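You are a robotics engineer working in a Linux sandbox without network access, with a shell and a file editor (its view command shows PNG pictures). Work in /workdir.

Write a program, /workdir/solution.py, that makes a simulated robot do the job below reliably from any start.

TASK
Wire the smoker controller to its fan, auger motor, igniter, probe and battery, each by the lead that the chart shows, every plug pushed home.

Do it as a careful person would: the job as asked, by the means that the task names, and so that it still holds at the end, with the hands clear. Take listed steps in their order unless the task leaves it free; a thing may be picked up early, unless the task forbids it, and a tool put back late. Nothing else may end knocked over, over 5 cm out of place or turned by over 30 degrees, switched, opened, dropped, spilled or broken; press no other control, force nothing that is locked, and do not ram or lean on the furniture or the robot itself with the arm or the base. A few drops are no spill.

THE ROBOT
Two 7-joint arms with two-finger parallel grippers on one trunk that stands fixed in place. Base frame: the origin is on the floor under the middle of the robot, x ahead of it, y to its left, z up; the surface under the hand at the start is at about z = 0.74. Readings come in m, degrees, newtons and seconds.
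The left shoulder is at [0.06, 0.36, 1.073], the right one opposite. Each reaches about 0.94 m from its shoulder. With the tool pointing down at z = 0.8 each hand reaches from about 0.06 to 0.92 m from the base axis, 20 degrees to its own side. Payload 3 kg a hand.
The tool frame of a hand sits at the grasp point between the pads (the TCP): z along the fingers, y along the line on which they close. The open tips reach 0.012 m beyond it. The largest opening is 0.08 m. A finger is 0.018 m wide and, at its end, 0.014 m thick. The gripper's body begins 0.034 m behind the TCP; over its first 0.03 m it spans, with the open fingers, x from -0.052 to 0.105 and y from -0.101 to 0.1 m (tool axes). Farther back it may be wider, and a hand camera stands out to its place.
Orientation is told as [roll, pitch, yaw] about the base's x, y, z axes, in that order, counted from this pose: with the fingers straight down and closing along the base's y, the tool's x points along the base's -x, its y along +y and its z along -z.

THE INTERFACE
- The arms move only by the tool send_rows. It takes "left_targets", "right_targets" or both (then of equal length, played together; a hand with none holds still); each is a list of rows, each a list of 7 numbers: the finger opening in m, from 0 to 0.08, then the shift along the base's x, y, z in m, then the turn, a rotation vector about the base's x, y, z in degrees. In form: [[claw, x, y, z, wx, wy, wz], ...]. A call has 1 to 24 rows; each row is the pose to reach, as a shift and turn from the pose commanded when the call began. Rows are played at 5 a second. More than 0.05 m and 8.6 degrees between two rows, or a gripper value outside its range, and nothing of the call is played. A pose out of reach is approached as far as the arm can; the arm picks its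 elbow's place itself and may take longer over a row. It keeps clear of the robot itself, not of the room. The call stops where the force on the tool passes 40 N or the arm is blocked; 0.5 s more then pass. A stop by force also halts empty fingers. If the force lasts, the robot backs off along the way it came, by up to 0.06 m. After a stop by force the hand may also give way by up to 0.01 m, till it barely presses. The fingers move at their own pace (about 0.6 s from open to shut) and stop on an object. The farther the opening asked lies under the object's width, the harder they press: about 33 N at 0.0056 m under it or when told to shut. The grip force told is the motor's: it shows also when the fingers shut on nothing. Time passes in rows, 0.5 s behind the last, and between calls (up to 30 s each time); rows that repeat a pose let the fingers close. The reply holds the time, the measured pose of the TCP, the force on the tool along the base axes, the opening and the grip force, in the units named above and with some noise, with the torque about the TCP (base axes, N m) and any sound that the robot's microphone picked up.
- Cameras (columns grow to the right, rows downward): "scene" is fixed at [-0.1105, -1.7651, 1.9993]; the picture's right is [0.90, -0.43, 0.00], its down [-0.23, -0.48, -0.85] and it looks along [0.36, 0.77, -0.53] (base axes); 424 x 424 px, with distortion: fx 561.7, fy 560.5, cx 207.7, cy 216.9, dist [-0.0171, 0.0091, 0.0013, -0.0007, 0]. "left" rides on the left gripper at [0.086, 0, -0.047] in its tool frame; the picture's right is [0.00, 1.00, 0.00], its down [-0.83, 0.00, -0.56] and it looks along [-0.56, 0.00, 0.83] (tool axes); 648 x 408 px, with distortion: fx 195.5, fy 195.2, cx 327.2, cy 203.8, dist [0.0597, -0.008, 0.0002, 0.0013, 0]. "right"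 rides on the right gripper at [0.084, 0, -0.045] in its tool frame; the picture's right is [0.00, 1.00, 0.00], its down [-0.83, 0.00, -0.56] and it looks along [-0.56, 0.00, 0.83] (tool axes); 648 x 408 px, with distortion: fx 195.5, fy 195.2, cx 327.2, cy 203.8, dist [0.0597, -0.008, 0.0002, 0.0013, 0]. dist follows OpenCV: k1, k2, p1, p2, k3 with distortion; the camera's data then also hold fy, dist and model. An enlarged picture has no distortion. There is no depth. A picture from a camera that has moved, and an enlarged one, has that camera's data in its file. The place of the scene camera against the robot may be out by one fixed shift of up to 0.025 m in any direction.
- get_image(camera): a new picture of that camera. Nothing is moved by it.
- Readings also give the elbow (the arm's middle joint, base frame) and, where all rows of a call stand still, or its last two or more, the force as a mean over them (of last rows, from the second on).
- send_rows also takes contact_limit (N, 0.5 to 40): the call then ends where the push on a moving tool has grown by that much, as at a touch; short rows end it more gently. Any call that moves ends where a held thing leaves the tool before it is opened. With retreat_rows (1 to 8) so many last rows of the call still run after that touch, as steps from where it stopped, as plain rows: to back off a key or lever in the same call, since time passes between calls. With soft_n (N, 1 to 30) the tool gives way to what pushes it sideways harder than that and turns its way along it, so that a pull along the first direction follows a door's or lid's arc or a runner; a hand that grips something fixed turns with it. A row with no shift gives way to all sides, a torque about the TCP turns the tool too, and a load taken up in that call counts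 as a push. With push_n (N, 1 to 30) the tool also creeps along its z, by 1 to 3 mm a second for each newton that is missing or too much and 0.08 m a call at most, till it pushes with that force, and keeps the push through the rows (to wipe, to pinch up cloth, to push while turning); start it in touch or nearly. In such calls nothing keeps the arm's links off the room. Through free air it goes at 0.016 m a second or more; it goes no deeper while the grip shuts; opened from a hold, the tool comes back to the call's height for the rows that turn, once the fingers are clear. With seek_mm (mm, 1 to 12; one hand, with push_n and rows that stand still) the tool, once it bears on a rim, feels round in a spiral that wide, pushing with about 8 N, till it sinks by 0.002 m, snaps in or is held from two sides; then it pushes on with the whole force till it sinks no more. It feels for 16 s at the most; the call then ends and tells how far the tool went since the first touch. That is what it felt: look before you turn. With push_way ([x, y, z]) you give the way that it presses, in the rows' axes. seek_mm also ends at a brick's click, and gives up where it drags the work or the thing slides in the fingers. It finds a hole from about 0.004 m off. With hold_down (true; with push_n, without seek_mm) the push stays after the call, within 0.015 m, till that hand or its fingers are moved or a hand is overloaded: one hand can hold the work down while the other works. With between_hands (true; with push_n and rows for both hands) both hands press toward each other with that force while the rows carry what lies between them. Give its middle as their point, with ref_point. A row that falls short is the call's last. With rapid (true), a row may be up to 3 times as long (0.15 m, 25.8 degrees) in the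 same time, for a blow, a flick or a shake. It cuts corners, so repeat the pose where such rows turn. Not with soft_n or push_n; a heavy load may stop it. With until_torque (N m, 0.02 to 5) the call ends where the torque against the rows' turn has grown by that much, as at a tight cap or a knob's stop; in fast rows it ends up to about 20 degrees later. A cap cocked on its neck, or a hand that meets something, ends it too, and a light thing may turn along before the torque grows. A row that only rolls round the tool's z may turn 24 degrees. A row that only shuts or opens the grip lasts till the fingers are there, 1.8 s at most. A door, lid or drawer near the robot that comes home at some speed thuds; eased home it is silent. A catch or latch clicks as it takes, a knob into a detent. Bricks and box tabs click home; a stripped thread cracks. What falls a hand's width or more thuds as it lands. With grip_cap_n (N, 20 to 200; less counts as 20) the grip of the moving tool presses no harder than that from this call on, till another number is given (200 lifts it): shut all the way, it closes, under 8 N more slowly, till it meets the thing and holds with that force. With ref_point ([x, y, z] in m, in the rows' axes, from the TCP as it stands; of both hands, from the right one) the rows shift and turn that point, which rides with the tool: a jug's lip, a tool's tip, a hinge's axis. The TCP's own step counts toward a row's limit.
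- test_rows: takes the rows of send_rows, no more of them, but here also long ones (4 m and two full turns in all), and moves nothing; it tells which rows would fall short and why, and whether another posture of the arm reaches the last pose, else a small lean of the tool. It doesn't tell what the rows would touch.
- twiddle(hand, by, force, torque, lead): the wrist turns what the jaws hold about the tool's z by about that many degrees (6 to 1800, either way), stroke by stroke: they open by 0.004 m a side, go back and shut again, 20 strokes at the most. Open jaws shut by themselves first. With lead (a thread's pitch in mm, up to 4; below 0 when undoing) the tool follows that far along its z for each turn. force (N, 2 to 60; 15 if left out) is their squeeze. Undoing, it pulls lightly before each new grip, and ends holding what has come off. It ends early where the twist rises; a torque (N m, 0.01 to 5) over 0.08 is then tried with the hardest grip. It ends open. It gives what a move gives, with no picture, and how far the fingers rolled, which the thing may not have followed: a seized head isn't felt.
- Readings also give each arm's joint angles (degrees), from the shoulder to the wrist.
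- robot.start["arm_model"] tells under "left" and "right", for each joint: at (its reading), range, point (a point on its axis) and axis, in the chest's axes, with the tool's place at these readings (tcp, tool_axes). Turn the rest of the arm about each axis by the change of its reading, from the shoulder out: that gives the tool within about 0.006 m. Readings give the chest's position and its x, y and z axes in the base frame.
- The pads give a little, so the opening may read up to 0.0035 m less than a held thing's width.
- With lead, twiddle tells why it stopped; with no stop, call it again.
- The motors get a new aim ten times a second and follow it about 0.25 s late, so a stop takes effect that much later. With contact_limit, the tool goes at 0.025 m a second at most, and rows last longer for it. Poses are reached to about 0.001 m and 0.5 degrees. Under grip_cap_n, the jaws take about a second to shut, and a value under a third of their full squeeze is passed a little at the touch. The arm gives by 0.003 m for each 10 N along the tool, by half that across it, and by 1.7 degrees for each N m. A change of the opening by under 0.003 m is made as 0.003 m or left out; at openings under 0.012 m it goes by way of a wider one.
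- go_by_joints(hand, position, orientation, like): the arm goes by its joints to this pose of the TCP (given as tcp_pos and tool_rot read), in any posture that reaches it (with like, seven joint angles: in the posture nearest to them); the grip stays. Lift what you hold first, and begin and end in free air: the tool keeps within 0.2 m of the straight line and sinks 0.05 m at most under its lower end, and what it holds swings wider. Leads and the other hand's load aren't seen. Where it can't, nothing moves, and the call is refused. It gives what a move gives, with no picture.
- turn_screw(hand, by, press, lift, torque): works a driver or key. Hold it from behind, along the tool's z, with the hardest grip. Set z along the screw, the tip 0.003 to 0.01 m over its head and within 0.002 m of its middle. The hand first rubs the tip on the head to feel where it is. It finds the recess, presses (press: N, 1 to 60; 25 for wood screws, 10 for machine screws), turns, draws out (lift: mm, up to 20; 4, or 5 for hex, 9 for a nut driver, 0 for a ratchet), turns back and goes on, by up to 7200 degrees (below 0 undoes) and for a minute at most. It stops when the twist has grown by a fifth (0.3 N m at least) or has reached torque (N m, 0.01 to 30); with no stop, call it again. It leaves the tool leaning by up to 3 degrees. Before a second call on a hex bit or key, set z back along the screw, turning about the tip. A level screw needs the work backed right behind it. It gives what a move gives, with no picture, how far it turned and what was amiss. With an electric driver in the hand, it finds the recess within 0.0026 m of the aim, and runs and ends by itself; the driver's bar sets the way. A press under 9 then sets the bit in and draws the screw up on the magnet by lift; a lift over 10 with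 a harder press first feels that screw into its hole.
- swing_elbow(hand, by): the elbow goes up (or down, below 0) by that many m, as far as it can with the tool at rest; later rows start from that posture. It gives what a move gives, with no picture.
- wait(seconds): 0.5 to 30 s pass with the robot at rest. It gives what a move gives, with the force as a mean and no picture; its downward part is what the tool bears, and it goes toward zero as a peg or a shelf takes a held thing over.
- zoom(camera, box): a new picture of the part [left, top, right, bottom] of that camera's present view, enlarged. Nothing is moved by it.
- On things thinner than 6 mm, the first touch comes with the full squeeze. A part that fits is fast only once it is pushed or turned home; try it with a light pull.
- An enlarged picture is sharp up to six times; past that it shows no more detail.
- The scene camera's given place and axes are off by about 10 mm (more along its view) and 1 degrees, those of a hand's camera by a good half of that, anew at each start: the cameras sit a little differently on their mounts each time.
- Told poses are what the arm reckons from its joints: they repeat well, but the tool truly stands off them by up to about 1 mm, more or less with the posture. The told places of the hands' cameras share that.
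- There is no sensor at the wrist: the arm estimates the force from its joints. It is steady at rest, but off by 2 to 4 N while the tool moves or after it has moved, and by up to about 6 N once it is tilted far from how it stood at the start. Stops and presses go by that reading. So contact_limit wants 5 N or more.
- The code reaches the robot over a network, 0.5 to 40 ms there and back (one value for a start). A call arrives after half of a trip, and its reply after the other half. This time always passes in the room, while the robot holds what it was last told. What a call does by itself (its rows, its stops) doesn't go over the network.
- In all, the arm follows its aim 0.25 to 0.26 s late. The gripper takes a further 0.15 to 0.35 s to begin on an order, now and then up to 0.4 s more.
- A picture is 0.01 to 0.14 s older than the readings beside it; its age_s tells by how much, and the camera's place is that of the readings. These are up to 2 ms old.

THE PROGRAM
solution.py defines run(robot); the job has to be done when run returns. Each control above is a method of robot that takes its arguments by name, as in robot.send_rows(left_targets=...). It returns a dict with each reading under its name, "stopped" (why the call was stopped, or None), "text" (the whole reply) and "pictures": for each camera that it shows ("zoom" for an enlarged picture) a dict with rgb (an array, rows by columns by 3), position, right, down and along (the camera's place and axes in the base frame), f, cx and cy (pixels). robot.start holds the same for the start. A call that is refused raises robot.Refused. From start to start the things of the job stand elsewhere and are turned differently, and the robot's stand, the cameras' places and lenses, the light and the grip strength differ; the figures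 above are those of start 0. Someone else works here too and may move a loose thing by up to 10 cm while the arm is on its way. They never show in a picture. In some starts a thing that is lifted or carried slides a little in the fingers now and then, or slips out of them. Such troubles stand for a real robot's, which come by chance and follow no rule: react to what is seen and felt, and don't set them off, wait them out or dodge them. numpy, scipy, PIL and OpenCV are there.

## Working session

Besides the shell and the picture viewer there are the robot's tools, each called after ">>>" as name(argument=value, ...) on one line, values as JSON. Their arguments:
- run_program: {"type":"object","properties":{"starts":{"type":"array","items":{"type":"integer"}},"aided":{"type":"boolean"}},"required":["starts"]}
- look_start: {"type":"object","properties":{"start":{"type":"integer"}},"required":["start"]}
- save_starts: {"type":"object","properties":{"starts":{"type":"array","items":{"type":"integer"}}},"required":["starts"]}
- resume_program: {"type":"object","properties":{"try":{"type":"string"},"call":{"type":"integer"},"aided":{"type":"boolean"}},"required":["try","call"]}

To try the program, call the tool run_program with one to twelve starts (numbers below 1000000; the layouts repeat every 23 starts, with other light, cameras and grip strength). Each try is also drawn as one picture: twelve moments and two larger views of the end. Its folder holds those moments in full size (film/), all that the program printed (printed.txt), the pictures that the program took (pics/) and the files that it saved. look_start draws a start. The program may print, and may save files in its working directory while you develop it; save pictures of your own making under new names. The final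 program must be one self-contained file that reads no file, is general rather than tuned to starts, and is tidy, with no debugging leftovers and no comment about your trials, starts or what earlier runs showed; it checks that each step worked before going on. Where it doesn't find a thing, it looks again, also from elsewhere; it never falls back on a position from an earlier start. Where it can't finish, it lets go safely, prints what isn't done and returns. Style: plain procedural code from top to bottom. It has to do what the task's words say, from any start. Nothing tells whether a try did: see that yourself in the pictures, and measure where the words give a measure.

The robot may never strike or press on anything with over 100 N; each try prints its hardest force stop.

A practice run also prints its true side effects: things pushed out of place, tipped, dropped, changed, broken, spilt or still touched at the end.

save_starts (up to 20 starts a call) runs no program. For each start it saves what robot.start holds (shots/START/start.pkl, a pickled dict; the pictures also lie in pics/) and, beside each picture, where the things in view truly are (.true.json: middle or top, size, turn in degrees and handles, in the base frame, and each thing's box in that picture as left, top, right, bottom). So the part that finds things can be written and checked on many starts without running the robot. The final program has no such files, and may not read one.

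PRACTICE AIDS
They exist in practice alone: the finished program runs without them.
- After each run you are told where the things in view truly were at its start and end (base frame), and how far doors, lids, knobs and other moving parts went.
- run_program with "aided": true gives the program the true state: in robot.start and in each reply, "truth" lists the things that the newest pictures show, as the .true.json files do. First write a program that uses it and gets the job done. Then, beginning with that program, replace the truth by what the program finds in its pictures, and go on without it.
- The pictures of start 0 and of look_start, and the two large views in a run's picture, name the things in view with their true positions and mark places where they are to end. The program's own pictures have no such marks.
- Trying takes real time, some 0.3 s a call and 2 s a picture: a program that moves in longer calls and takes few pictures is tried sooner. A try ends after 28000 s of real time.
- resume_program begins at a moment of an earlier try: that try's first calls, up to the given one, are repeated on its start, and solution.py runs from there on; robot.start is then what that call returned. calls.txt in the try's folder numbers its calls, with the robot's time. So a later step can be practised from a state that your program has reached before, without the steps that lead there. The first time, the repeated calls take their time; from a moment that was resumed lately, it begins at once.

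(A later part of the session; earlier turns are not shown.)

>>> run_program(starts=[245,246,247,248,249,250,251,252,253,254,255,256])

```text
start 245: the program ran to its end; ended at 697 s after 427 calls; force stops 0; side effects: none; picture: runs/050_start245/film.png
truly, at the start (base frame, m): orange lead middle [0.678, -0.188, 0.742]; orange plug middle [0.678, -0.309, 0.746], turned 21.0 degrees; orange plug middle [0.72, -0.299, 0.746], turned 169.0 degrees; red lead middle [0.575, 0.148, 0.744]; red plug middle [0.557, 0.27, 0.746], turned 11.0 degrees; red plug middle [0.591, 0.262, 0.747], turned -9.0 degrees; purple lead middle [0.626, -0.33, 0.742]; purple plug middle [0.662, -0.444, 0.746], turned 96.0 degrees; purple plug middle [0.701, -0.423, 0.746], turned -161.0 degrees; green lead middle [0.622, 0.231, 0.742]; green plug middle [0.663, 0.344, 0.746], turned -18.0 degrees; green plug middle [0.7, 0.319, 0.746], turned 138.0 degrees; white lead middle [0.696, -0.039, 0.742]; white plug middle [0.652, 0.073, 0.746], turned 30.0 degrees; white plug middle [0.696, 0.08, 0.746], turned 44.0 degrees
truly, at the end (base frame, m): orange lead middle [0.682, 0.214, 0.764]; orange plug middle [0.777, 0.084, 0.786], turned -93.0 degrees; orange plug middle [0.777, 0.345, 0.786], turned 100.0 degrees; red lead middle [0.669, 0.124, 0.762]; red plug middle [0.777, 0.215, 0.786], turned -87.0 degrees; red plug middle [0.777, 0.042, 0.786], turned -84.0 degrees; purple lead middle [0.666, -0.121, 0.762]; purple plug middle [0.777, -0.19, 0.786], turned 103.0 degrees; purple plug middle [0.777, -0.042, 0.786], turned 91.0 degrees; green lead middle [0.685, -0.136, 0.769]; green plug middle [0.777, 0.0, 0.786], turned 89.0 degrees; green plug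 middle [0.777, -0.275, 0.786], turned 89.0 degrees; white lead middle [0.69, -0.227, 0.771]; white plug middle [0.776, -0.084, 0.787], turned -115.0 degrees; white plug middle [0.777, -0.372, 0.786], turned -82.0 degrees; wiring chart middle [1.062, -0.107, 0.873], turned -89.0 degrees
All five leads are plugged in at both ends.

start 246: the program ran to its end; ended at 797 s after 481 calls; force stops 0; side effects: none; picture: runs/050_start246/film.png
truly, at the start (base frame, m): orange lead middle [0.683, -0.079, 0.744]; orange plug middle [0.602, -0.161, 0.746], turned 150.0 degrees; orange plug middle [0.638, -0.195, 0.747], turned 162.0 degrees; red lead middle [0.668, 0.212, 0.742]; red plug middle [0.627, 0.325, 0.746], turned 168.0 degrees; red plug middle [0.671, 0.332, 0.746], turned 24.0 degrees; purple lead middle [0.693, -0.266, 0.744]; purple plug middle [0.677, -0.382, 0.746], turned 179.0 degrees; purple plug middle [0.719, -0.384, 0.746], turned -176.0 degrees; green lead middle [0.695, 0.343, 0.742]; green plug middle [0.686, 0.465, 0.746], turned 11.0 degrees; green plug middle [0.724, 0.443, 0.746], turned -20.0 degrees; white lead middle [0.664, -0.106, 0.747]; white plug middle [0.634, 0.01, 0.746], turned 14.0 degrees; white plug middle [0.694, 0.003, 0.746], turned -21.0 degrees
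truly, at the end (base frame, m): orange lead middle [0.683, 0.265, 0.764]; orange plug middle [0.777, 0.134, 0.786], turned -87.0 degrees; orange plug middle [0.777, 0.395, 0.786], turned -102.0 degrees; red lead middle [0.67, 0.178, 0.764]; red plug middle [0.777, 0.265, 0.786], turned 90.0 degrees; red plug middle [0.777, 0.092, 0.786], turned -90.0 degrees; purple lead middle [0.668, -0.064, 0.759]; purple plug middle [0.777, -0.14, 0.786], turned 91.0 degrees; purple plug middle [0.777, 0.008, 0.786], turned -93.0 degrees; green lead middle [0.688, -0.092, 0.767]; green plug middle [0.777, 0.05, 0.786], turned -91.0 degrees; green plug middle [0.777, -0.225, 0.786], turned 83.0 degrees; white lead middle [0.691, -0.179, 0.772]; white plug middle [0.777, -0.322, 0.786], turned -93.0 degrees; white plug middle [0.777, -0.034, 0.786], turned 86.0 degrees
All five leads are plugged in at both ends.

start 247: the program ran to its end; ended at 766 s after 466 calls; force stops 0; side effects: none; picture: runs/050_start247/film.png
truly, at the start (base frame, m): orange lead middle [0.637, -0.005, 0.743]; orange plug middle [0.585, -0.118, 0.746], turned 160.0 degrees; orange plug middle [0.688, -0.126, 0.747], turned -75.0 degrees; red lead middle [0.623, 0.371, 0.742]; red plug middle [0.612, 0.49, 0.746], turned 162.0 degrees; red plug middle [0.656, 0.486, 0.746], turned 22.0 degrees; purple lead middle [0.703, -0.092, 0.744]; purple plug middle [0.7, -0.215, 0.746], turned 47.0 degrees; purple plug middle [0.734, -0.189, 0.746], turned -147.0 degrees; green lead middle [0.751, 0.423, 0.742]; green plug middle [0.706, 0.528, 0.746], turned 47.0 degrees; green plug middle [0.747, 0.545, 0.746], turned 36.0 degrees; white lead middle [0.673, 0.005, 0.743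]; white plug middle [0.649, 0.118, 0.747], turned -135.0 degrees; white plug middle [0.696, 0.126, 0.746], turned 7.0 degrees
truly, at the end (base frame, m): orange lead middle [0.683, 0.365, 0.763]; orange plug middle [0.777, 0.234, 0.786], turned -86.0 degrees; orange plug middle [0.777, 0.495, 0.786], turned 100.0 degrees; red lead middle [0.67, 0.275, 0.765]; red plug middle [0.777, 0.365, 0.786], turned 90.0 degrees; red plug middle [0.777, 0.192, 0.786], turned -89.0 degrees; purple lead middle [0.674, 0.058, 0.76]; purple plug middle [0.777, -0.04, 0.786], turned -96.0 degrees; purple plug middle [0.777, 0.108, 0.786], turned -92.0 degrees; green lead middle [0.687, 0.015, 0.766]; green plug middle [0.777, 0.15, 0.786], turned -90.0 degrees; green plug middle [0.777, -0.125, 0.786], turned -90.0 degrees; white lead middle [0.691, -0.078, 0.772]; white plug middle [0.777, -0.222, 0.786], turned -91.0 degrees; white plug middle [0.777, 0.066, 0.786], turned 85.0 degrees; wiring chart middle [1.065, 0.199, 0.873], turned -84.0 degrees
All five leads are plugged in at both ends.

start 248: the program ran to its end; ended at 805 s after 493 calls; force stops 0; side effects: none; picture: runs/050_start248/film.png
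truly, at the start (base frame, m): orange lead middle [0.604, -0.185, 0.742]; orange plug middle [0.581, -0.302, 0.746], turned 76.0 degrees; orange plug middle [0.625, -0.303, 0.746], turned 172.0 degrees; red lead middle [0.646, 0.292, 0.742]; red plug middle [0.623, 0.409, 0.746], turned 168.0 degrees; red plug middle [0.667, 0.41, 0.746], turned 28.0 degrees; purple lead middle [0.725, -0.139, 0.742]; purple plug middle [0.703, -0.257, 0.746], turned 89.0 degrees; purple plug middle [0.747, -0.257, 0.746], turned 174.0 degrees; green lead middle [0.747, 0.279, 0.742]; green plug middle [0.706, 0.391, 0.746], turned 64.0 degrees; green plug middle [0.749, 0.399, 0.746], turned 30.0 degrees; white lead middle [0.734, -0.006, 0.744]; white plug middle [0.677, 0.095, 0.746], turned 32.0 degrees; white plug middle [0.719, 0.11, 0.746], turned 146.0 degrees
truly, at the end (base frame, m): orange lead middle [0.686, 0.265, 0.766]; orange plug middle [0.777, 0.134, 0.786], turned 90.0 degrees; orange plug middle [0.777, 0.395, 0.786], turned 91.0 degrees; red lead middle [0.667, 0.178, 0.766]; red plug middle [0.777, 0.265, 0.786], turned -88.0 degrees; red plug middle [0.776, 0.092, 0.786], turned 98.0 degrees; purple lead middle [0.666, -0.065, 0.762]; purple plug middle [0.777, -0.14, 0.786], turned -94.0 degrees; purple plug middle [0.777, 0.008, 0.786], turned 104.0 degrees; green lead middle [0.685, -0.086, 0.769]; green plug middle [0.777, 0.05, 0.786], turned -97.0 degrees; green plug middle [0.777, -0.225, 0.786], turned 79.0 degrees; white lead middle [0.689, -0.178, 0.769]; white plug middle [0.777, -0.034, 0.786], turned 132.0 degrees; white plug middle [0.777, -0.322, 0.786], turned -88.0 degrees; wiring chart middle [1.049, 0.102, 0.873], turned -87.0 degrees
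All five leads are plugged in at both ends.

start 249: the program ran to its end; ended at 809 s after 499 calls; force stops 0; side effects: none; picture: runs/050_start249/film.png
truly, at the start (base frame, m): orange lead middle [0.675, 0.045, 0.742]; orange plug middle [0.611, -0.057, 0.746], turned 73.0 degrees; orange plug middle [0.652, -0.072, 0.747], turned 129.0 degrees; red lead middle [0.633, 0.289, 0.742]; red plug middle [0.579, 0.396, 0.746], turned 174.0 degrees; red plug middle [0.621, 0.408, 0.746], turned 32.0 degrees; purple lead middle [0.662, -0.173, 0.742]; purple plug middle [0.682, -0.291, 0.746], turned 57.0 degrees; purple plug middle [0.724, -0.277, 0.746], turned -177.0 degrees; green lead middle [0.647, 0.433, 0.742]; green plug middle [0.627, 0.555, 0.746], turned 3.0 degrees; green plug middle [0.669, 0.541, 0.746], turned -9.0 degrees; white lead middle [0.742, 0.099, 0.747]; white plug middle [0.68, 0.196, 0.747], turned 102.0 degrees; white plug middle [0.719, 0.217, 0.746], turned 30.0 degrees
truly, at the end (base frame, m): orange lead middle [0.683, 0.365, 0.764]; orange plug middle [0.777, 0.234, 0.786], turned -87.0 degrees; orange plug middle [0.777, 0.495, 0.786], turned 96.0 degrees; red lead middle [0.668, 0.278, 0.762]; red plug middle [0.777, 0.365, 0.786], turned -36.0 degrees; red plug middle [0.777, 0.192, 0.786], turned 92.0 degrees; purple lead middle [0.666, 0.035, 0.763]; purple plug middle [0.777, -0.04, 0.786], turned -93.0 degrees; purple plug middle [0.777, 0.108, 0.786], turned -78.0 degrees; green lead middle [0.685, 0.008, 0.77]; green plug middle [0.777, 0.15, 0.786], turned -90.0 degrees; green plug middle [0.777, -0.125, 0.786], turned -81.0 degrees; white lead middle [0.687, -0.078, 0.77]; white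 plug middle [0.777, 0.066, 0.786], turned 117.0 degrees; white plug middle [0.777, -0.222, 0.786], turned 87.0 degrees
All five leads are plugged in at both ends.

start 250: the program ran to its end; ended at 843 s after 520 calls; force stops 0; side effects: none; picture: runs/050_start250/film.png
truly, at the start (base frame, m): orange lead middle [0.698, -0.089, 0.743]; orange plug middle [0.635, -0.19, 0.746], turned -17.0 degrees; orange plug middle [0.675, -0.207, 0.746], turned -22.0 degrees; red lead middle [0.536, 0.218, 0.742]; red plug middle [0.564, 0.334, 0.746], turned -24.0 degrees; red plug middle [0.604, 0.316, 0.746], turned -24.0 degrees; purple lead middle [0.655, -0.184, 0.744]; purple plug middle [0.622, -0.298, 0.746], turned 168.0 degrees; purple plug middle [0.666, -0.3, 0.746], turned 171.0 degrees; green lead middle [0.75, 0.362, 0.742]; green plug middle [0.695, 0.455, 0.746], turned -164.0 degrees; green plug middle [0.729, 0.482, 0.746], turned -159.0 degrees; white lead middle [0.698, 0.007, 0.744]; white plug middle [0.667, 0.114, 0.746], turned 176.0 degrees; white plug middle [0.714, 0.134, 0.746], turned -176.0 degrees
truly, at the end (base frame, m): orange lead middle [0.682, 0.313, 0.764]; orange plug middle [0.777, 0.184, 0.786], turned -86.0 degrees; orange plug middle [0.776, 0.445, 0.785], turned 165.0 degrees; red lead middle [0.668, 0.228, 0.764]; red plug middle [0.777, 0.315, 0.786], turned -94.0 degrees; red plug middle [0.777, 0.142, 0.786], turned 82.0 degrees; purple lead middle [0.667, -0.012, 0.76]; purple plug middle [0.777, -0.09, 0.786], turned -92.0 degrees; purple plug middle [0.777, 0.058, 0.786], turned 94.0 degrees; green lead middle [0.686, -0.033, 0.767]; green plug middle [0.777, 0.1, 0.786], turned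 100.0 degrees; green plug middle [0.777, -0.175, 0.786], turned -79.0 degrees; white lead middle [0.689, -0.127, 0.769]; white plug middle [0.777, 0.016, 0.786], turned -91.0 degrees; white plug middle [0.777, -0.272, 0.786], turned 36.0 degrees; wiring chart middle [1.069, 0.07, 0.873], turned -96.0 degrees
All five leads are plugged in at both ends.

start 251: the program ran to its end; ended at 754 s after 465 calls; force stops 0; side effects: none; picture: runs/050_start251/film.png
truly, at the start (base frame, m): orange lead middle [0.698, -0.197, 0.744]; orange plug middle [0.637, -0.3, 0.746], turned 157.0 degrees; orange plug middle [0.681, -0.316, 0.746], turned 162.0 degrees; red lead middle [0.558, 0.153, 0.742]; red plug middle [0.584, 0.27, 0.746], turned 129.0 degrees; red plug middle [0.624, 0.253, 0.746], turned -7.0 degrees; purple lead middle [0.7, -0.278, 0.744]; purple plug middle [0.67, -0.389, 0.746], turned -3.0 degrees; purple plug middle [0.713, -0.397, 0.746], turned -9.0 degrees; green lead middle [0.744, 0.234, 0.742]; green plug middle [0.684, 0.328, 0.746], turned 140.0 degrees; green plug middle [0.72, 0.354, 0.746], turned 98.0 degrees; white lead middle [0.737, -0.08, 0.742]; white plug middle [0.689, 0.03, 0.746], turned 111.0 degrees; white plug middle [0.732, 0.039, 0.746], turned 145.0 degrees
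truly, at the end (base frame, m): orange lead middle [0.683, 0.215, 0.764]; orange plug middle [0.777, 0.084, 0.786], turned -90.0 degrees; orange plug middle [0.777, 0.345, 0.786], turned -103.0 degrees; red lead middle [0.668, 0.129, 0.764]; red plug middle [0.777, 0.215, 0.786], turned -89.0 degrees; red plug middle [0.777, 0.042, 0.786], turned -38.0 degrees; purple lead middle [0.668, -0.124, 0.76]; purple plug middle [0.777, -0.19, 0.786], turned -93.0 degrees; purple plug middle [0.777, -0.042, 0.786], turned -93.0 degrees; green lead middle [0.687, -0.134, 0.766]; green plug middle [0.776, 0.0, 0.786], turned -102.0 degrees; green plug middle [0.777, -0.275, 0.786], turned 83.0 degrees; white lead middle [0.689, -0.228, 0.768]; white plug middle [0.777, -0.084, 0.786], turned -89.0 degrees; white plug middle [0.777, -0.372, 0.786], turned -88.0 degrees; wiring chart middle [1.073, 0.044, 0.873], turned -98.0 degrees
All five leads are plugged in at both ends.

start 252: the program ran to its end; ended at 689 s after 430 calls; force stops 0; side effects: none; picture: runs/050_start252/film.png
truly, at the start (base frame, m): orange lead middle [0.608, -0.11, 0.744]; orange plug middle [0.574, -0.226, 0.746], turned 176.0 degrees; orange plug middle [0.646, -0.229, 0.746], turned -176.0 degrees; red lead middle [0.718, 0.162, 0.742]; red plug middle [0.677, 0.275, 0.746], turned 178.0 degrees; red plug middle [0.72, 0.282, 0.746], turned 33.0 degrees; purple lead middle [0.653, -0.199, 0.742]; purple plug middle [0.65, -0.319, 0.746], turned 16.0 degrees; purple plug middle [0.693, -0.312, 0.746], turned 164.0 degrees; green lead middle [0.619, 0.238, 0.742]; green plug middle [0.592, 0.355, 0.746], turned 56.0 degrees; green plug middle [0.636, 0.357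, 0.746], turned 22.0 degrees; white lead middle [0.717, -0.08, 0.742]; white plug middle [0.707, 0.039, 0.746], turned 60.0 degrees; white plug middle [0.75, 0.034, 0.746], turned 27.0 degrees
truly, at the end (base frame, m): orange lead middle [0.683, 0.264, 0.764]; orange plug middle [0.777, 0.134, 0.786], turned -91.0 degrees; orange plug middle [0.777, 0.395, 0.786], turned 110.0 degrees; red lead middle [0.668, 0.178, 0.764]; red plug middle [0.777, 0.265, 0.786], turned -88.0 degrees; red plug middle [0.777, 0.092, 0.786], turned -135.0 degrees; purple lead middle [0.666, -0.068, 0.762]; purple plug middle [0.777, -0.14, 0.786], turned -93.0 degrees; purple plug middle [0.777, 0.008, 0.786], turned 146.0 degrees; green lead middle [0.685, -0.087, 0.769]; green plug middle [0.777, 0.05, 0.786], turned -91.0 degrees; green plug middle [0.777, -0.225, 0.786], turned -85.0 degrees; white lead middle [0.688, -0.176, 0.77]; white plug middle [0.776, -0.034, 0.787], turned -117.0 degrees; white plug middle [0.777, -0.322, 0.786], turned 89.0 degrees; wiring chart middle [1.066, 0.111, 0.873], turned -99.0 degrees
All five leads are plugged in at both ends.

start 253: the program ran to its end; ended at 713 s after 448 calls; force stops 0; side effects: none; picture: runs/050_start253/film.png
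truly, at the start (base frame, m): orange lead middle [0.634, -0.281, 0.745]; orange plug middle [0.575, -0.388, 0.746], turned 162.0 degrees; orange plug middle [0.616, -0.395, 0.746], turned 156.0 degrees; red lead middle [0.538, 0.132, 0.743]; red plug middle [0.575, 0.245, 0.746], turned -29.0 degrees; red plug middle [0.615, 0.226, 0.747], turned -45.0 degrees; purple lead middle [0.686, -0.377, 0.744]; purple plug middle [0.69, -0.493, 0.746], turned 11.0 degrees; purple plug middle [0.733, -0.491, 0.746], turned 14.0 degrees; green lead middle [0.632, 0.239, 0.742]; green plug middle [0.667, 0.354, 0.746], turned 14.0 degrees; green plug middle [0.706, 0.334, 0.746], turned 57.0 degrees; white lead middle [0.747, -0.172, 0.742]; white plug middle [0.714, -0.057, 0.746], turned 59.0 degrees; white plug middle [0.757, -0.053, 0.746], turned 26.0 degrees
truly, at the end (base frame, m): orange lead middle [0.683, 0.164, 0.763]; orange plug middle [0.777, 0.034, 0.786], turned -39.0 degrees; orange plug middle [0.777, 0.295, 0.786], turned 93.0 degrees; red lead middle [0.668, 0.079, 0.762]; red plug middle [0.777, 0.165, 0.786], turned -88.0 degrees; red plug middle [0.777, -0.008, 0.786], turned -68.0 degrees; purple lead middle [0.666, -0.166, 0.762]; purple plug middle [0.777, -0.24, 0.786], turned -93.0 degrees; purple plug middle [0.776, -0.092, 0.786], turned 107.0 degrees; green lead middle [0.686, -0.189, 0.766]; green plug middle [0.776, -0.05, 0.786], turned -95.0 degrees; green plug middle [0.777, -0.325, 0.786], turned -90.0 degrees; white lead middle [0.689, -0.278, 0.769]; white plug middle [0.777, -0.134, 0.786], turned -106.0 degrees; white plug middle [0.777, -0.422, 0.786], turned -87.0 degrees; wiring chart middle [1.07, -0.134, 0.873], turned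 -86.0 degrees
All five leads are plugged in at both ends.

start 254: the program ran to its end; ended at 728 s after 445 calls; force stops 0; side effects: none; picture: runs/050_start254/film.png
truly, at the start (base frame, m): orange lead middle [0.552, -0.032, 0.742]; orange plug middle [0.571, -0.15, 0.746], turned -166.0 degrees; orange plug middle [0.613, -0.135, 0.746], turned -167.0 degrees; red lead middle [0.618, 0.187, 0.742]; red plug middle [0.588, 0.303, 0.746], turned 173.0 degrees; red plug middle [0.632, 0.306, 0.746], turned 25.0 degrees; purple lead middle [0.708, -0.198, 0.742]; purple plug middle [0.653, -0.305, 0.746], turned 60.0 degrees; purple plug middle [0.695, -0.317, 0.746], turned 156.0 degrees; green lead middle [0.691, 0.342, 0.742]; green plug middle [0.661, 0.457, 0.746], turned 57.0 degrees; green plug middle [0.704, 0.46, 0.746], turned 24.0 degrees; white lead middle [0.692, -0.002, 0.742]; white plug middle [0.667, 0.115, 0.746], turned 54.0 degrees; white plug middle [0.711, 0.117, 0.746], turned 30.0 degrees
truly, at the end (base frame, m): orange lead middle [0.682, 0.315, 0.765]; orange plug middle [0.777, 0.184, 0.786], turned -86.0 degrees; orange plug middle [0.777, 0.445, 0.786], turned 130.0 degrees; red lead middle [0.668, 0.227, 0.764]; red plug middle [0.777, 0.315, 0.786], turned -89.0 degrees; red plug middle [0.777, 0.142, 0.786], turned -87.0 degrees; purple lead middle [0.666, -0.015, 0.762]; purple plug middle [0.777, -0.09, 0.786], turned -92.0 degrees; purple plug middle [0.777, 0.058, 0.786], turned -128.0 degrees; green lead middle [0.685, -0.034, 0.769]; green plug middle [0.777, 0.1, 0.786], turned 90.0 degrees; green plug middle [0.776, -0.174, 0.786], turned 85.0 degrees; white lead middle [0.689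, -0.128, 0.769]; white plug middle [0.777, 0.016, 0.786], turned -91.0 degrees; white plug middle [0.777, -0.272, 0.786], turned -88.0 degrees; wiring chart middle [1.096, -0.002, 0.873], turned -93.0 degrees
All five leads are plugged in at both ends.

start 255: the program ran to its end; ended at 821 s after 503 calls; force stops 0; side effects: none; picture: runs/050_start255/film.png
truly, at the start (base frame, m): orange lead middle [0.697, -0.02, 0.744]; orange plug middle [0.615, -0.11, 0.746], turned 151.0 degrees; orange plug middle [0.655, -0.129, 0.747], turned 148.0 degrees; red lead middle [0.65, 0.189, 0.742]; red plug middle [0.591, 0.291, 0.746], turned -164.0 degrees; red plug middle [0.631, 0.309, 0.746], turned 45.0 degrees; purple lead middle [0.642, -0.114, 0.746]; purple plug middle [0.662, -0.229, 0.746], turned -162.0 degrees; purple plug middle [0.704, -0.214, 0.746], turned -165.0 degrees; green lead middle [0.658, 0.366, 0.742]; green plug middle [0.634, 0.485, 0.746], turned 15.0 degrees; green plug middle [0.678, 0.483, 0.746], turned 17.0 degrees; white lead middle [0.724, -0.003, 0.743]; white plug middle [0.697, 0.105, 0.747], turned -23.0 degrees; white plug middle [0.769, 0.12, 0.746], turned 119.0 degrees
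truly, at the end (base frame, m): orange lead middle [0.683, 0.314, 0.764]; orange plug middle [0.777, 0.184, 0.786], turned -96.0 degrees; orange plug middle [0.777, 0.445, 0.786], turned 90.0 degrees; red lead middle [0.669, 0.234, 0.762]; red plug middle [0.777, 0.315, 0.786], turned 89.0 degrees; red plug middle [0.777, 0.142, 0.786], turned -85.0 degrees; purple lead middle [0.667, -0.018, 0.76]; purple plug middle [0.777, -0.09, 0.786], turned -92.0 degrees; purple plug middle [0.777, 0.058, 0.786], turned 105.0 degrees; green lead middle [0.685, -0.037, 0.769]; green plug middle [0.776, 0.1, 0.786], turned 100.0 degrees; green plug middle [0.776, -0.174, 0.786], turned 94.0 degrees; white lead middle [0.694, -0.13, 0.769]; white plug middle [0.777, 0.016, 0.786], turned 92.0 degrees; white plug middle [0.777, -0.272, 0.786], turned -78.0 degrees; wiring chart middle [1.064, 0.0, 0.873], turned -95.0 degrees
All five leads are plugged in at both ends.

start 256: the program ran to its end; ended at 886 s after 549 calls; force stops 0; side effects: none; picture: runs/050_start256/film.png
truly, at the start (base frame, m): orange lead middle [0.673, -0.029, 0.743]; orange plug middle [0.627, -0.141, 0.746], turned 170.0 degrees; orange plug middle [0.666, -0.146, 0.746], turned 164.0 degrees; red lead middle [0.596, 0.18, 0.742]; red plug middle [0.584, 0.299, 0.746], turned 148.0 degrees; red plug middle [0.628, 0.296, 0.746], turned 63.0 degrees; purple lead middle [0.734, -0.156, 0.743]; purple plug middle [0.709, -0.235, 0.746], turned 114.0 degrees; purple plug middle [0.745, -0.26, 0.746], turned 138.0 degrees; green lead middle [0.727, 0.254, 0.742]; green plug middle [0.691, 0.368, 0.746], turned 61.0 degrees; green plug middle [0.735, 0.373, 0.746],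 turned 27.0 degrees; white lead middle [0.707, -0.015, 0.745]; white plug middle [0.622, 0.066, 0.747], turned -130.0 degrees; white plug middle [0.675, 0.107, 0.747], turned -138.0 degrees
truly, at the end (base frame, m): orange lead middle [0.684, 0.315, 0.768]; orange plug middle [0.777, 0.445, 0.786], turned -53.0 degrees; orange plug middle [0.777, 0.184, 0.786], turned 91.0 degrees; red lead middle [0.669, 0.23, 0.763]; red plug middle [0.776, 0.315, 0.787], turned 97.0 degrees; red plug middle [0.777, 0.142, 0.786], turned 91.0 degrees; purple lead middle [0.696, 0.023, 0.763]; purple plug middle [0.776, 0.058, 0.785], turned -72.0 degrees; purple plug middle [0.777, -0.09, 0.786], turned -87.0 degrees; green lead middle [0.688, -0.037, 0.764]; green plug middle [0.776, 0.1, 0.787], turned 105.0 degrees; green plug middle [0.777, -0.175, 0.786], turned -91.0 degrees; white lead middle [0.69, -0.128, 0.767]; white plug middle [0.777, 0.016, 0.786], turned -92.0 degrees; white plug middle [0.777, -0.272, 0.786], turned -89.0 degrees; wiring chart middle [1.065, 0.173, 0.873], turned -87.0 degrees
All five leads are plugged in at both ends.
```

```bash
cd /workdir && md5sum solution.py final_v12.py runs/049_start257/solution.py runs/050_start256/solution.py && python3 tmp/unused.py solution.py && grep -nE "open\(|imwrite|pickle|truth|print\(" solution.py; grep -nE "#" solution.py | grep -v "# -----"; cat runs/049_start*/printed.txt runs/050_start*/printed.txt | sort | uniq -c
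```

```text
15a84c4db523103452b4d0d5b8e4277a  solution.py
15a84c4db523103452b4d0d5b8e4277a  final_v12.py
15a84c4db523103452b4d0d5b8e4277a  runs/049_start257/solution.py
15a84c4db523103452b4d0d5b8e4277a  runs/050_start256/solution.py
unused top: ['run']
dups: []
1540:        print("All five leads are plugged in at both ends.")
1544:        print(f"Not done: {', '.join(missing)} ({trouble}).")
19:POSTURE = [0.0, 15.0, 0.0, 115.0, 0.0, 70.0, 0.0]  # joint angles with the elbow up and the wrist unwound
20:REACH = 0.795  # from shoulder to wrist
22:FAST, STEADY, SLOW, CREEP = 0.045, 0.025, 0.012, 0.005  # m for each row
23:PUSH, HARD_PUSH = 23.0, 27.0  # N on a plug
25:# Sizes of the things, in m.
32:PIN_SHORT = 0.006  # a plug that stops farther than this from home has missed the hole
33:LEG = 0.225  # from a plug's middle to the bend halfway along its lead
35:# How a plug is held: the lean of the hand, and the TCP's place behind and above the plug's middle.
38:PLUG_OPENING, LOOSE, WIDE = 0.022, 0.024, 0.064  # the fingers before a plug, leaving one, and leaving a cable
39:AJAR, SPREAD = 0.012, 0.055  # the fingers nearly shut, and parting the legs of a lead
42:READY = 0.175  # this far from the panel a hand fits beside a plug, and the table's edge is not too near
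43:RAKED = 0.11  # this far from the panel a cable can be pinched whichever way it runs
44:# Heights of the TCP over the table: with the fingertips on it, while carrying, and clear of everything.
     24 All five leads are plugged in at both ends.
```

View /workdir/runs/050_start256/film.png

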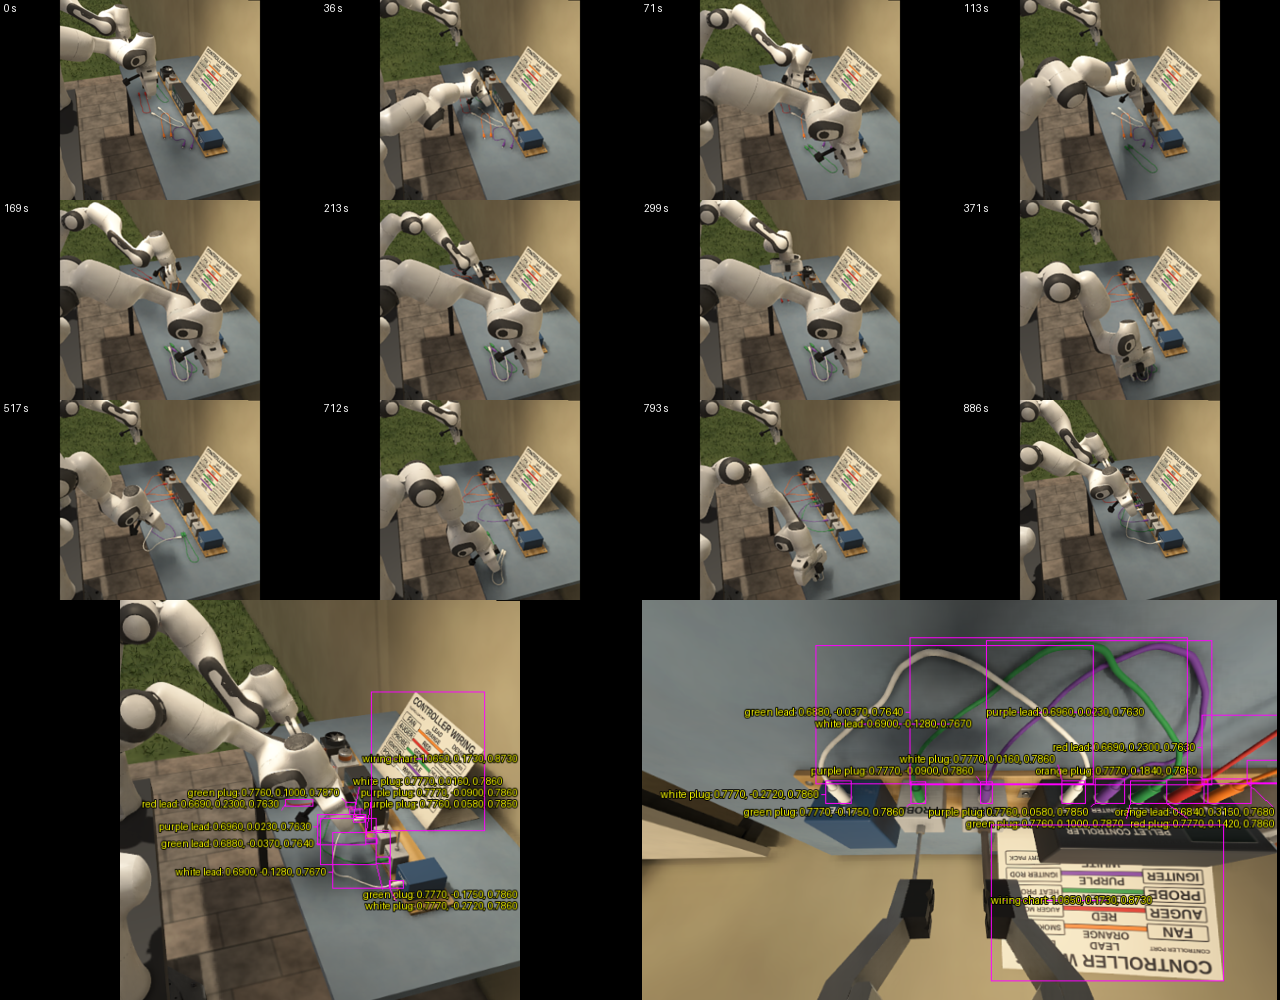

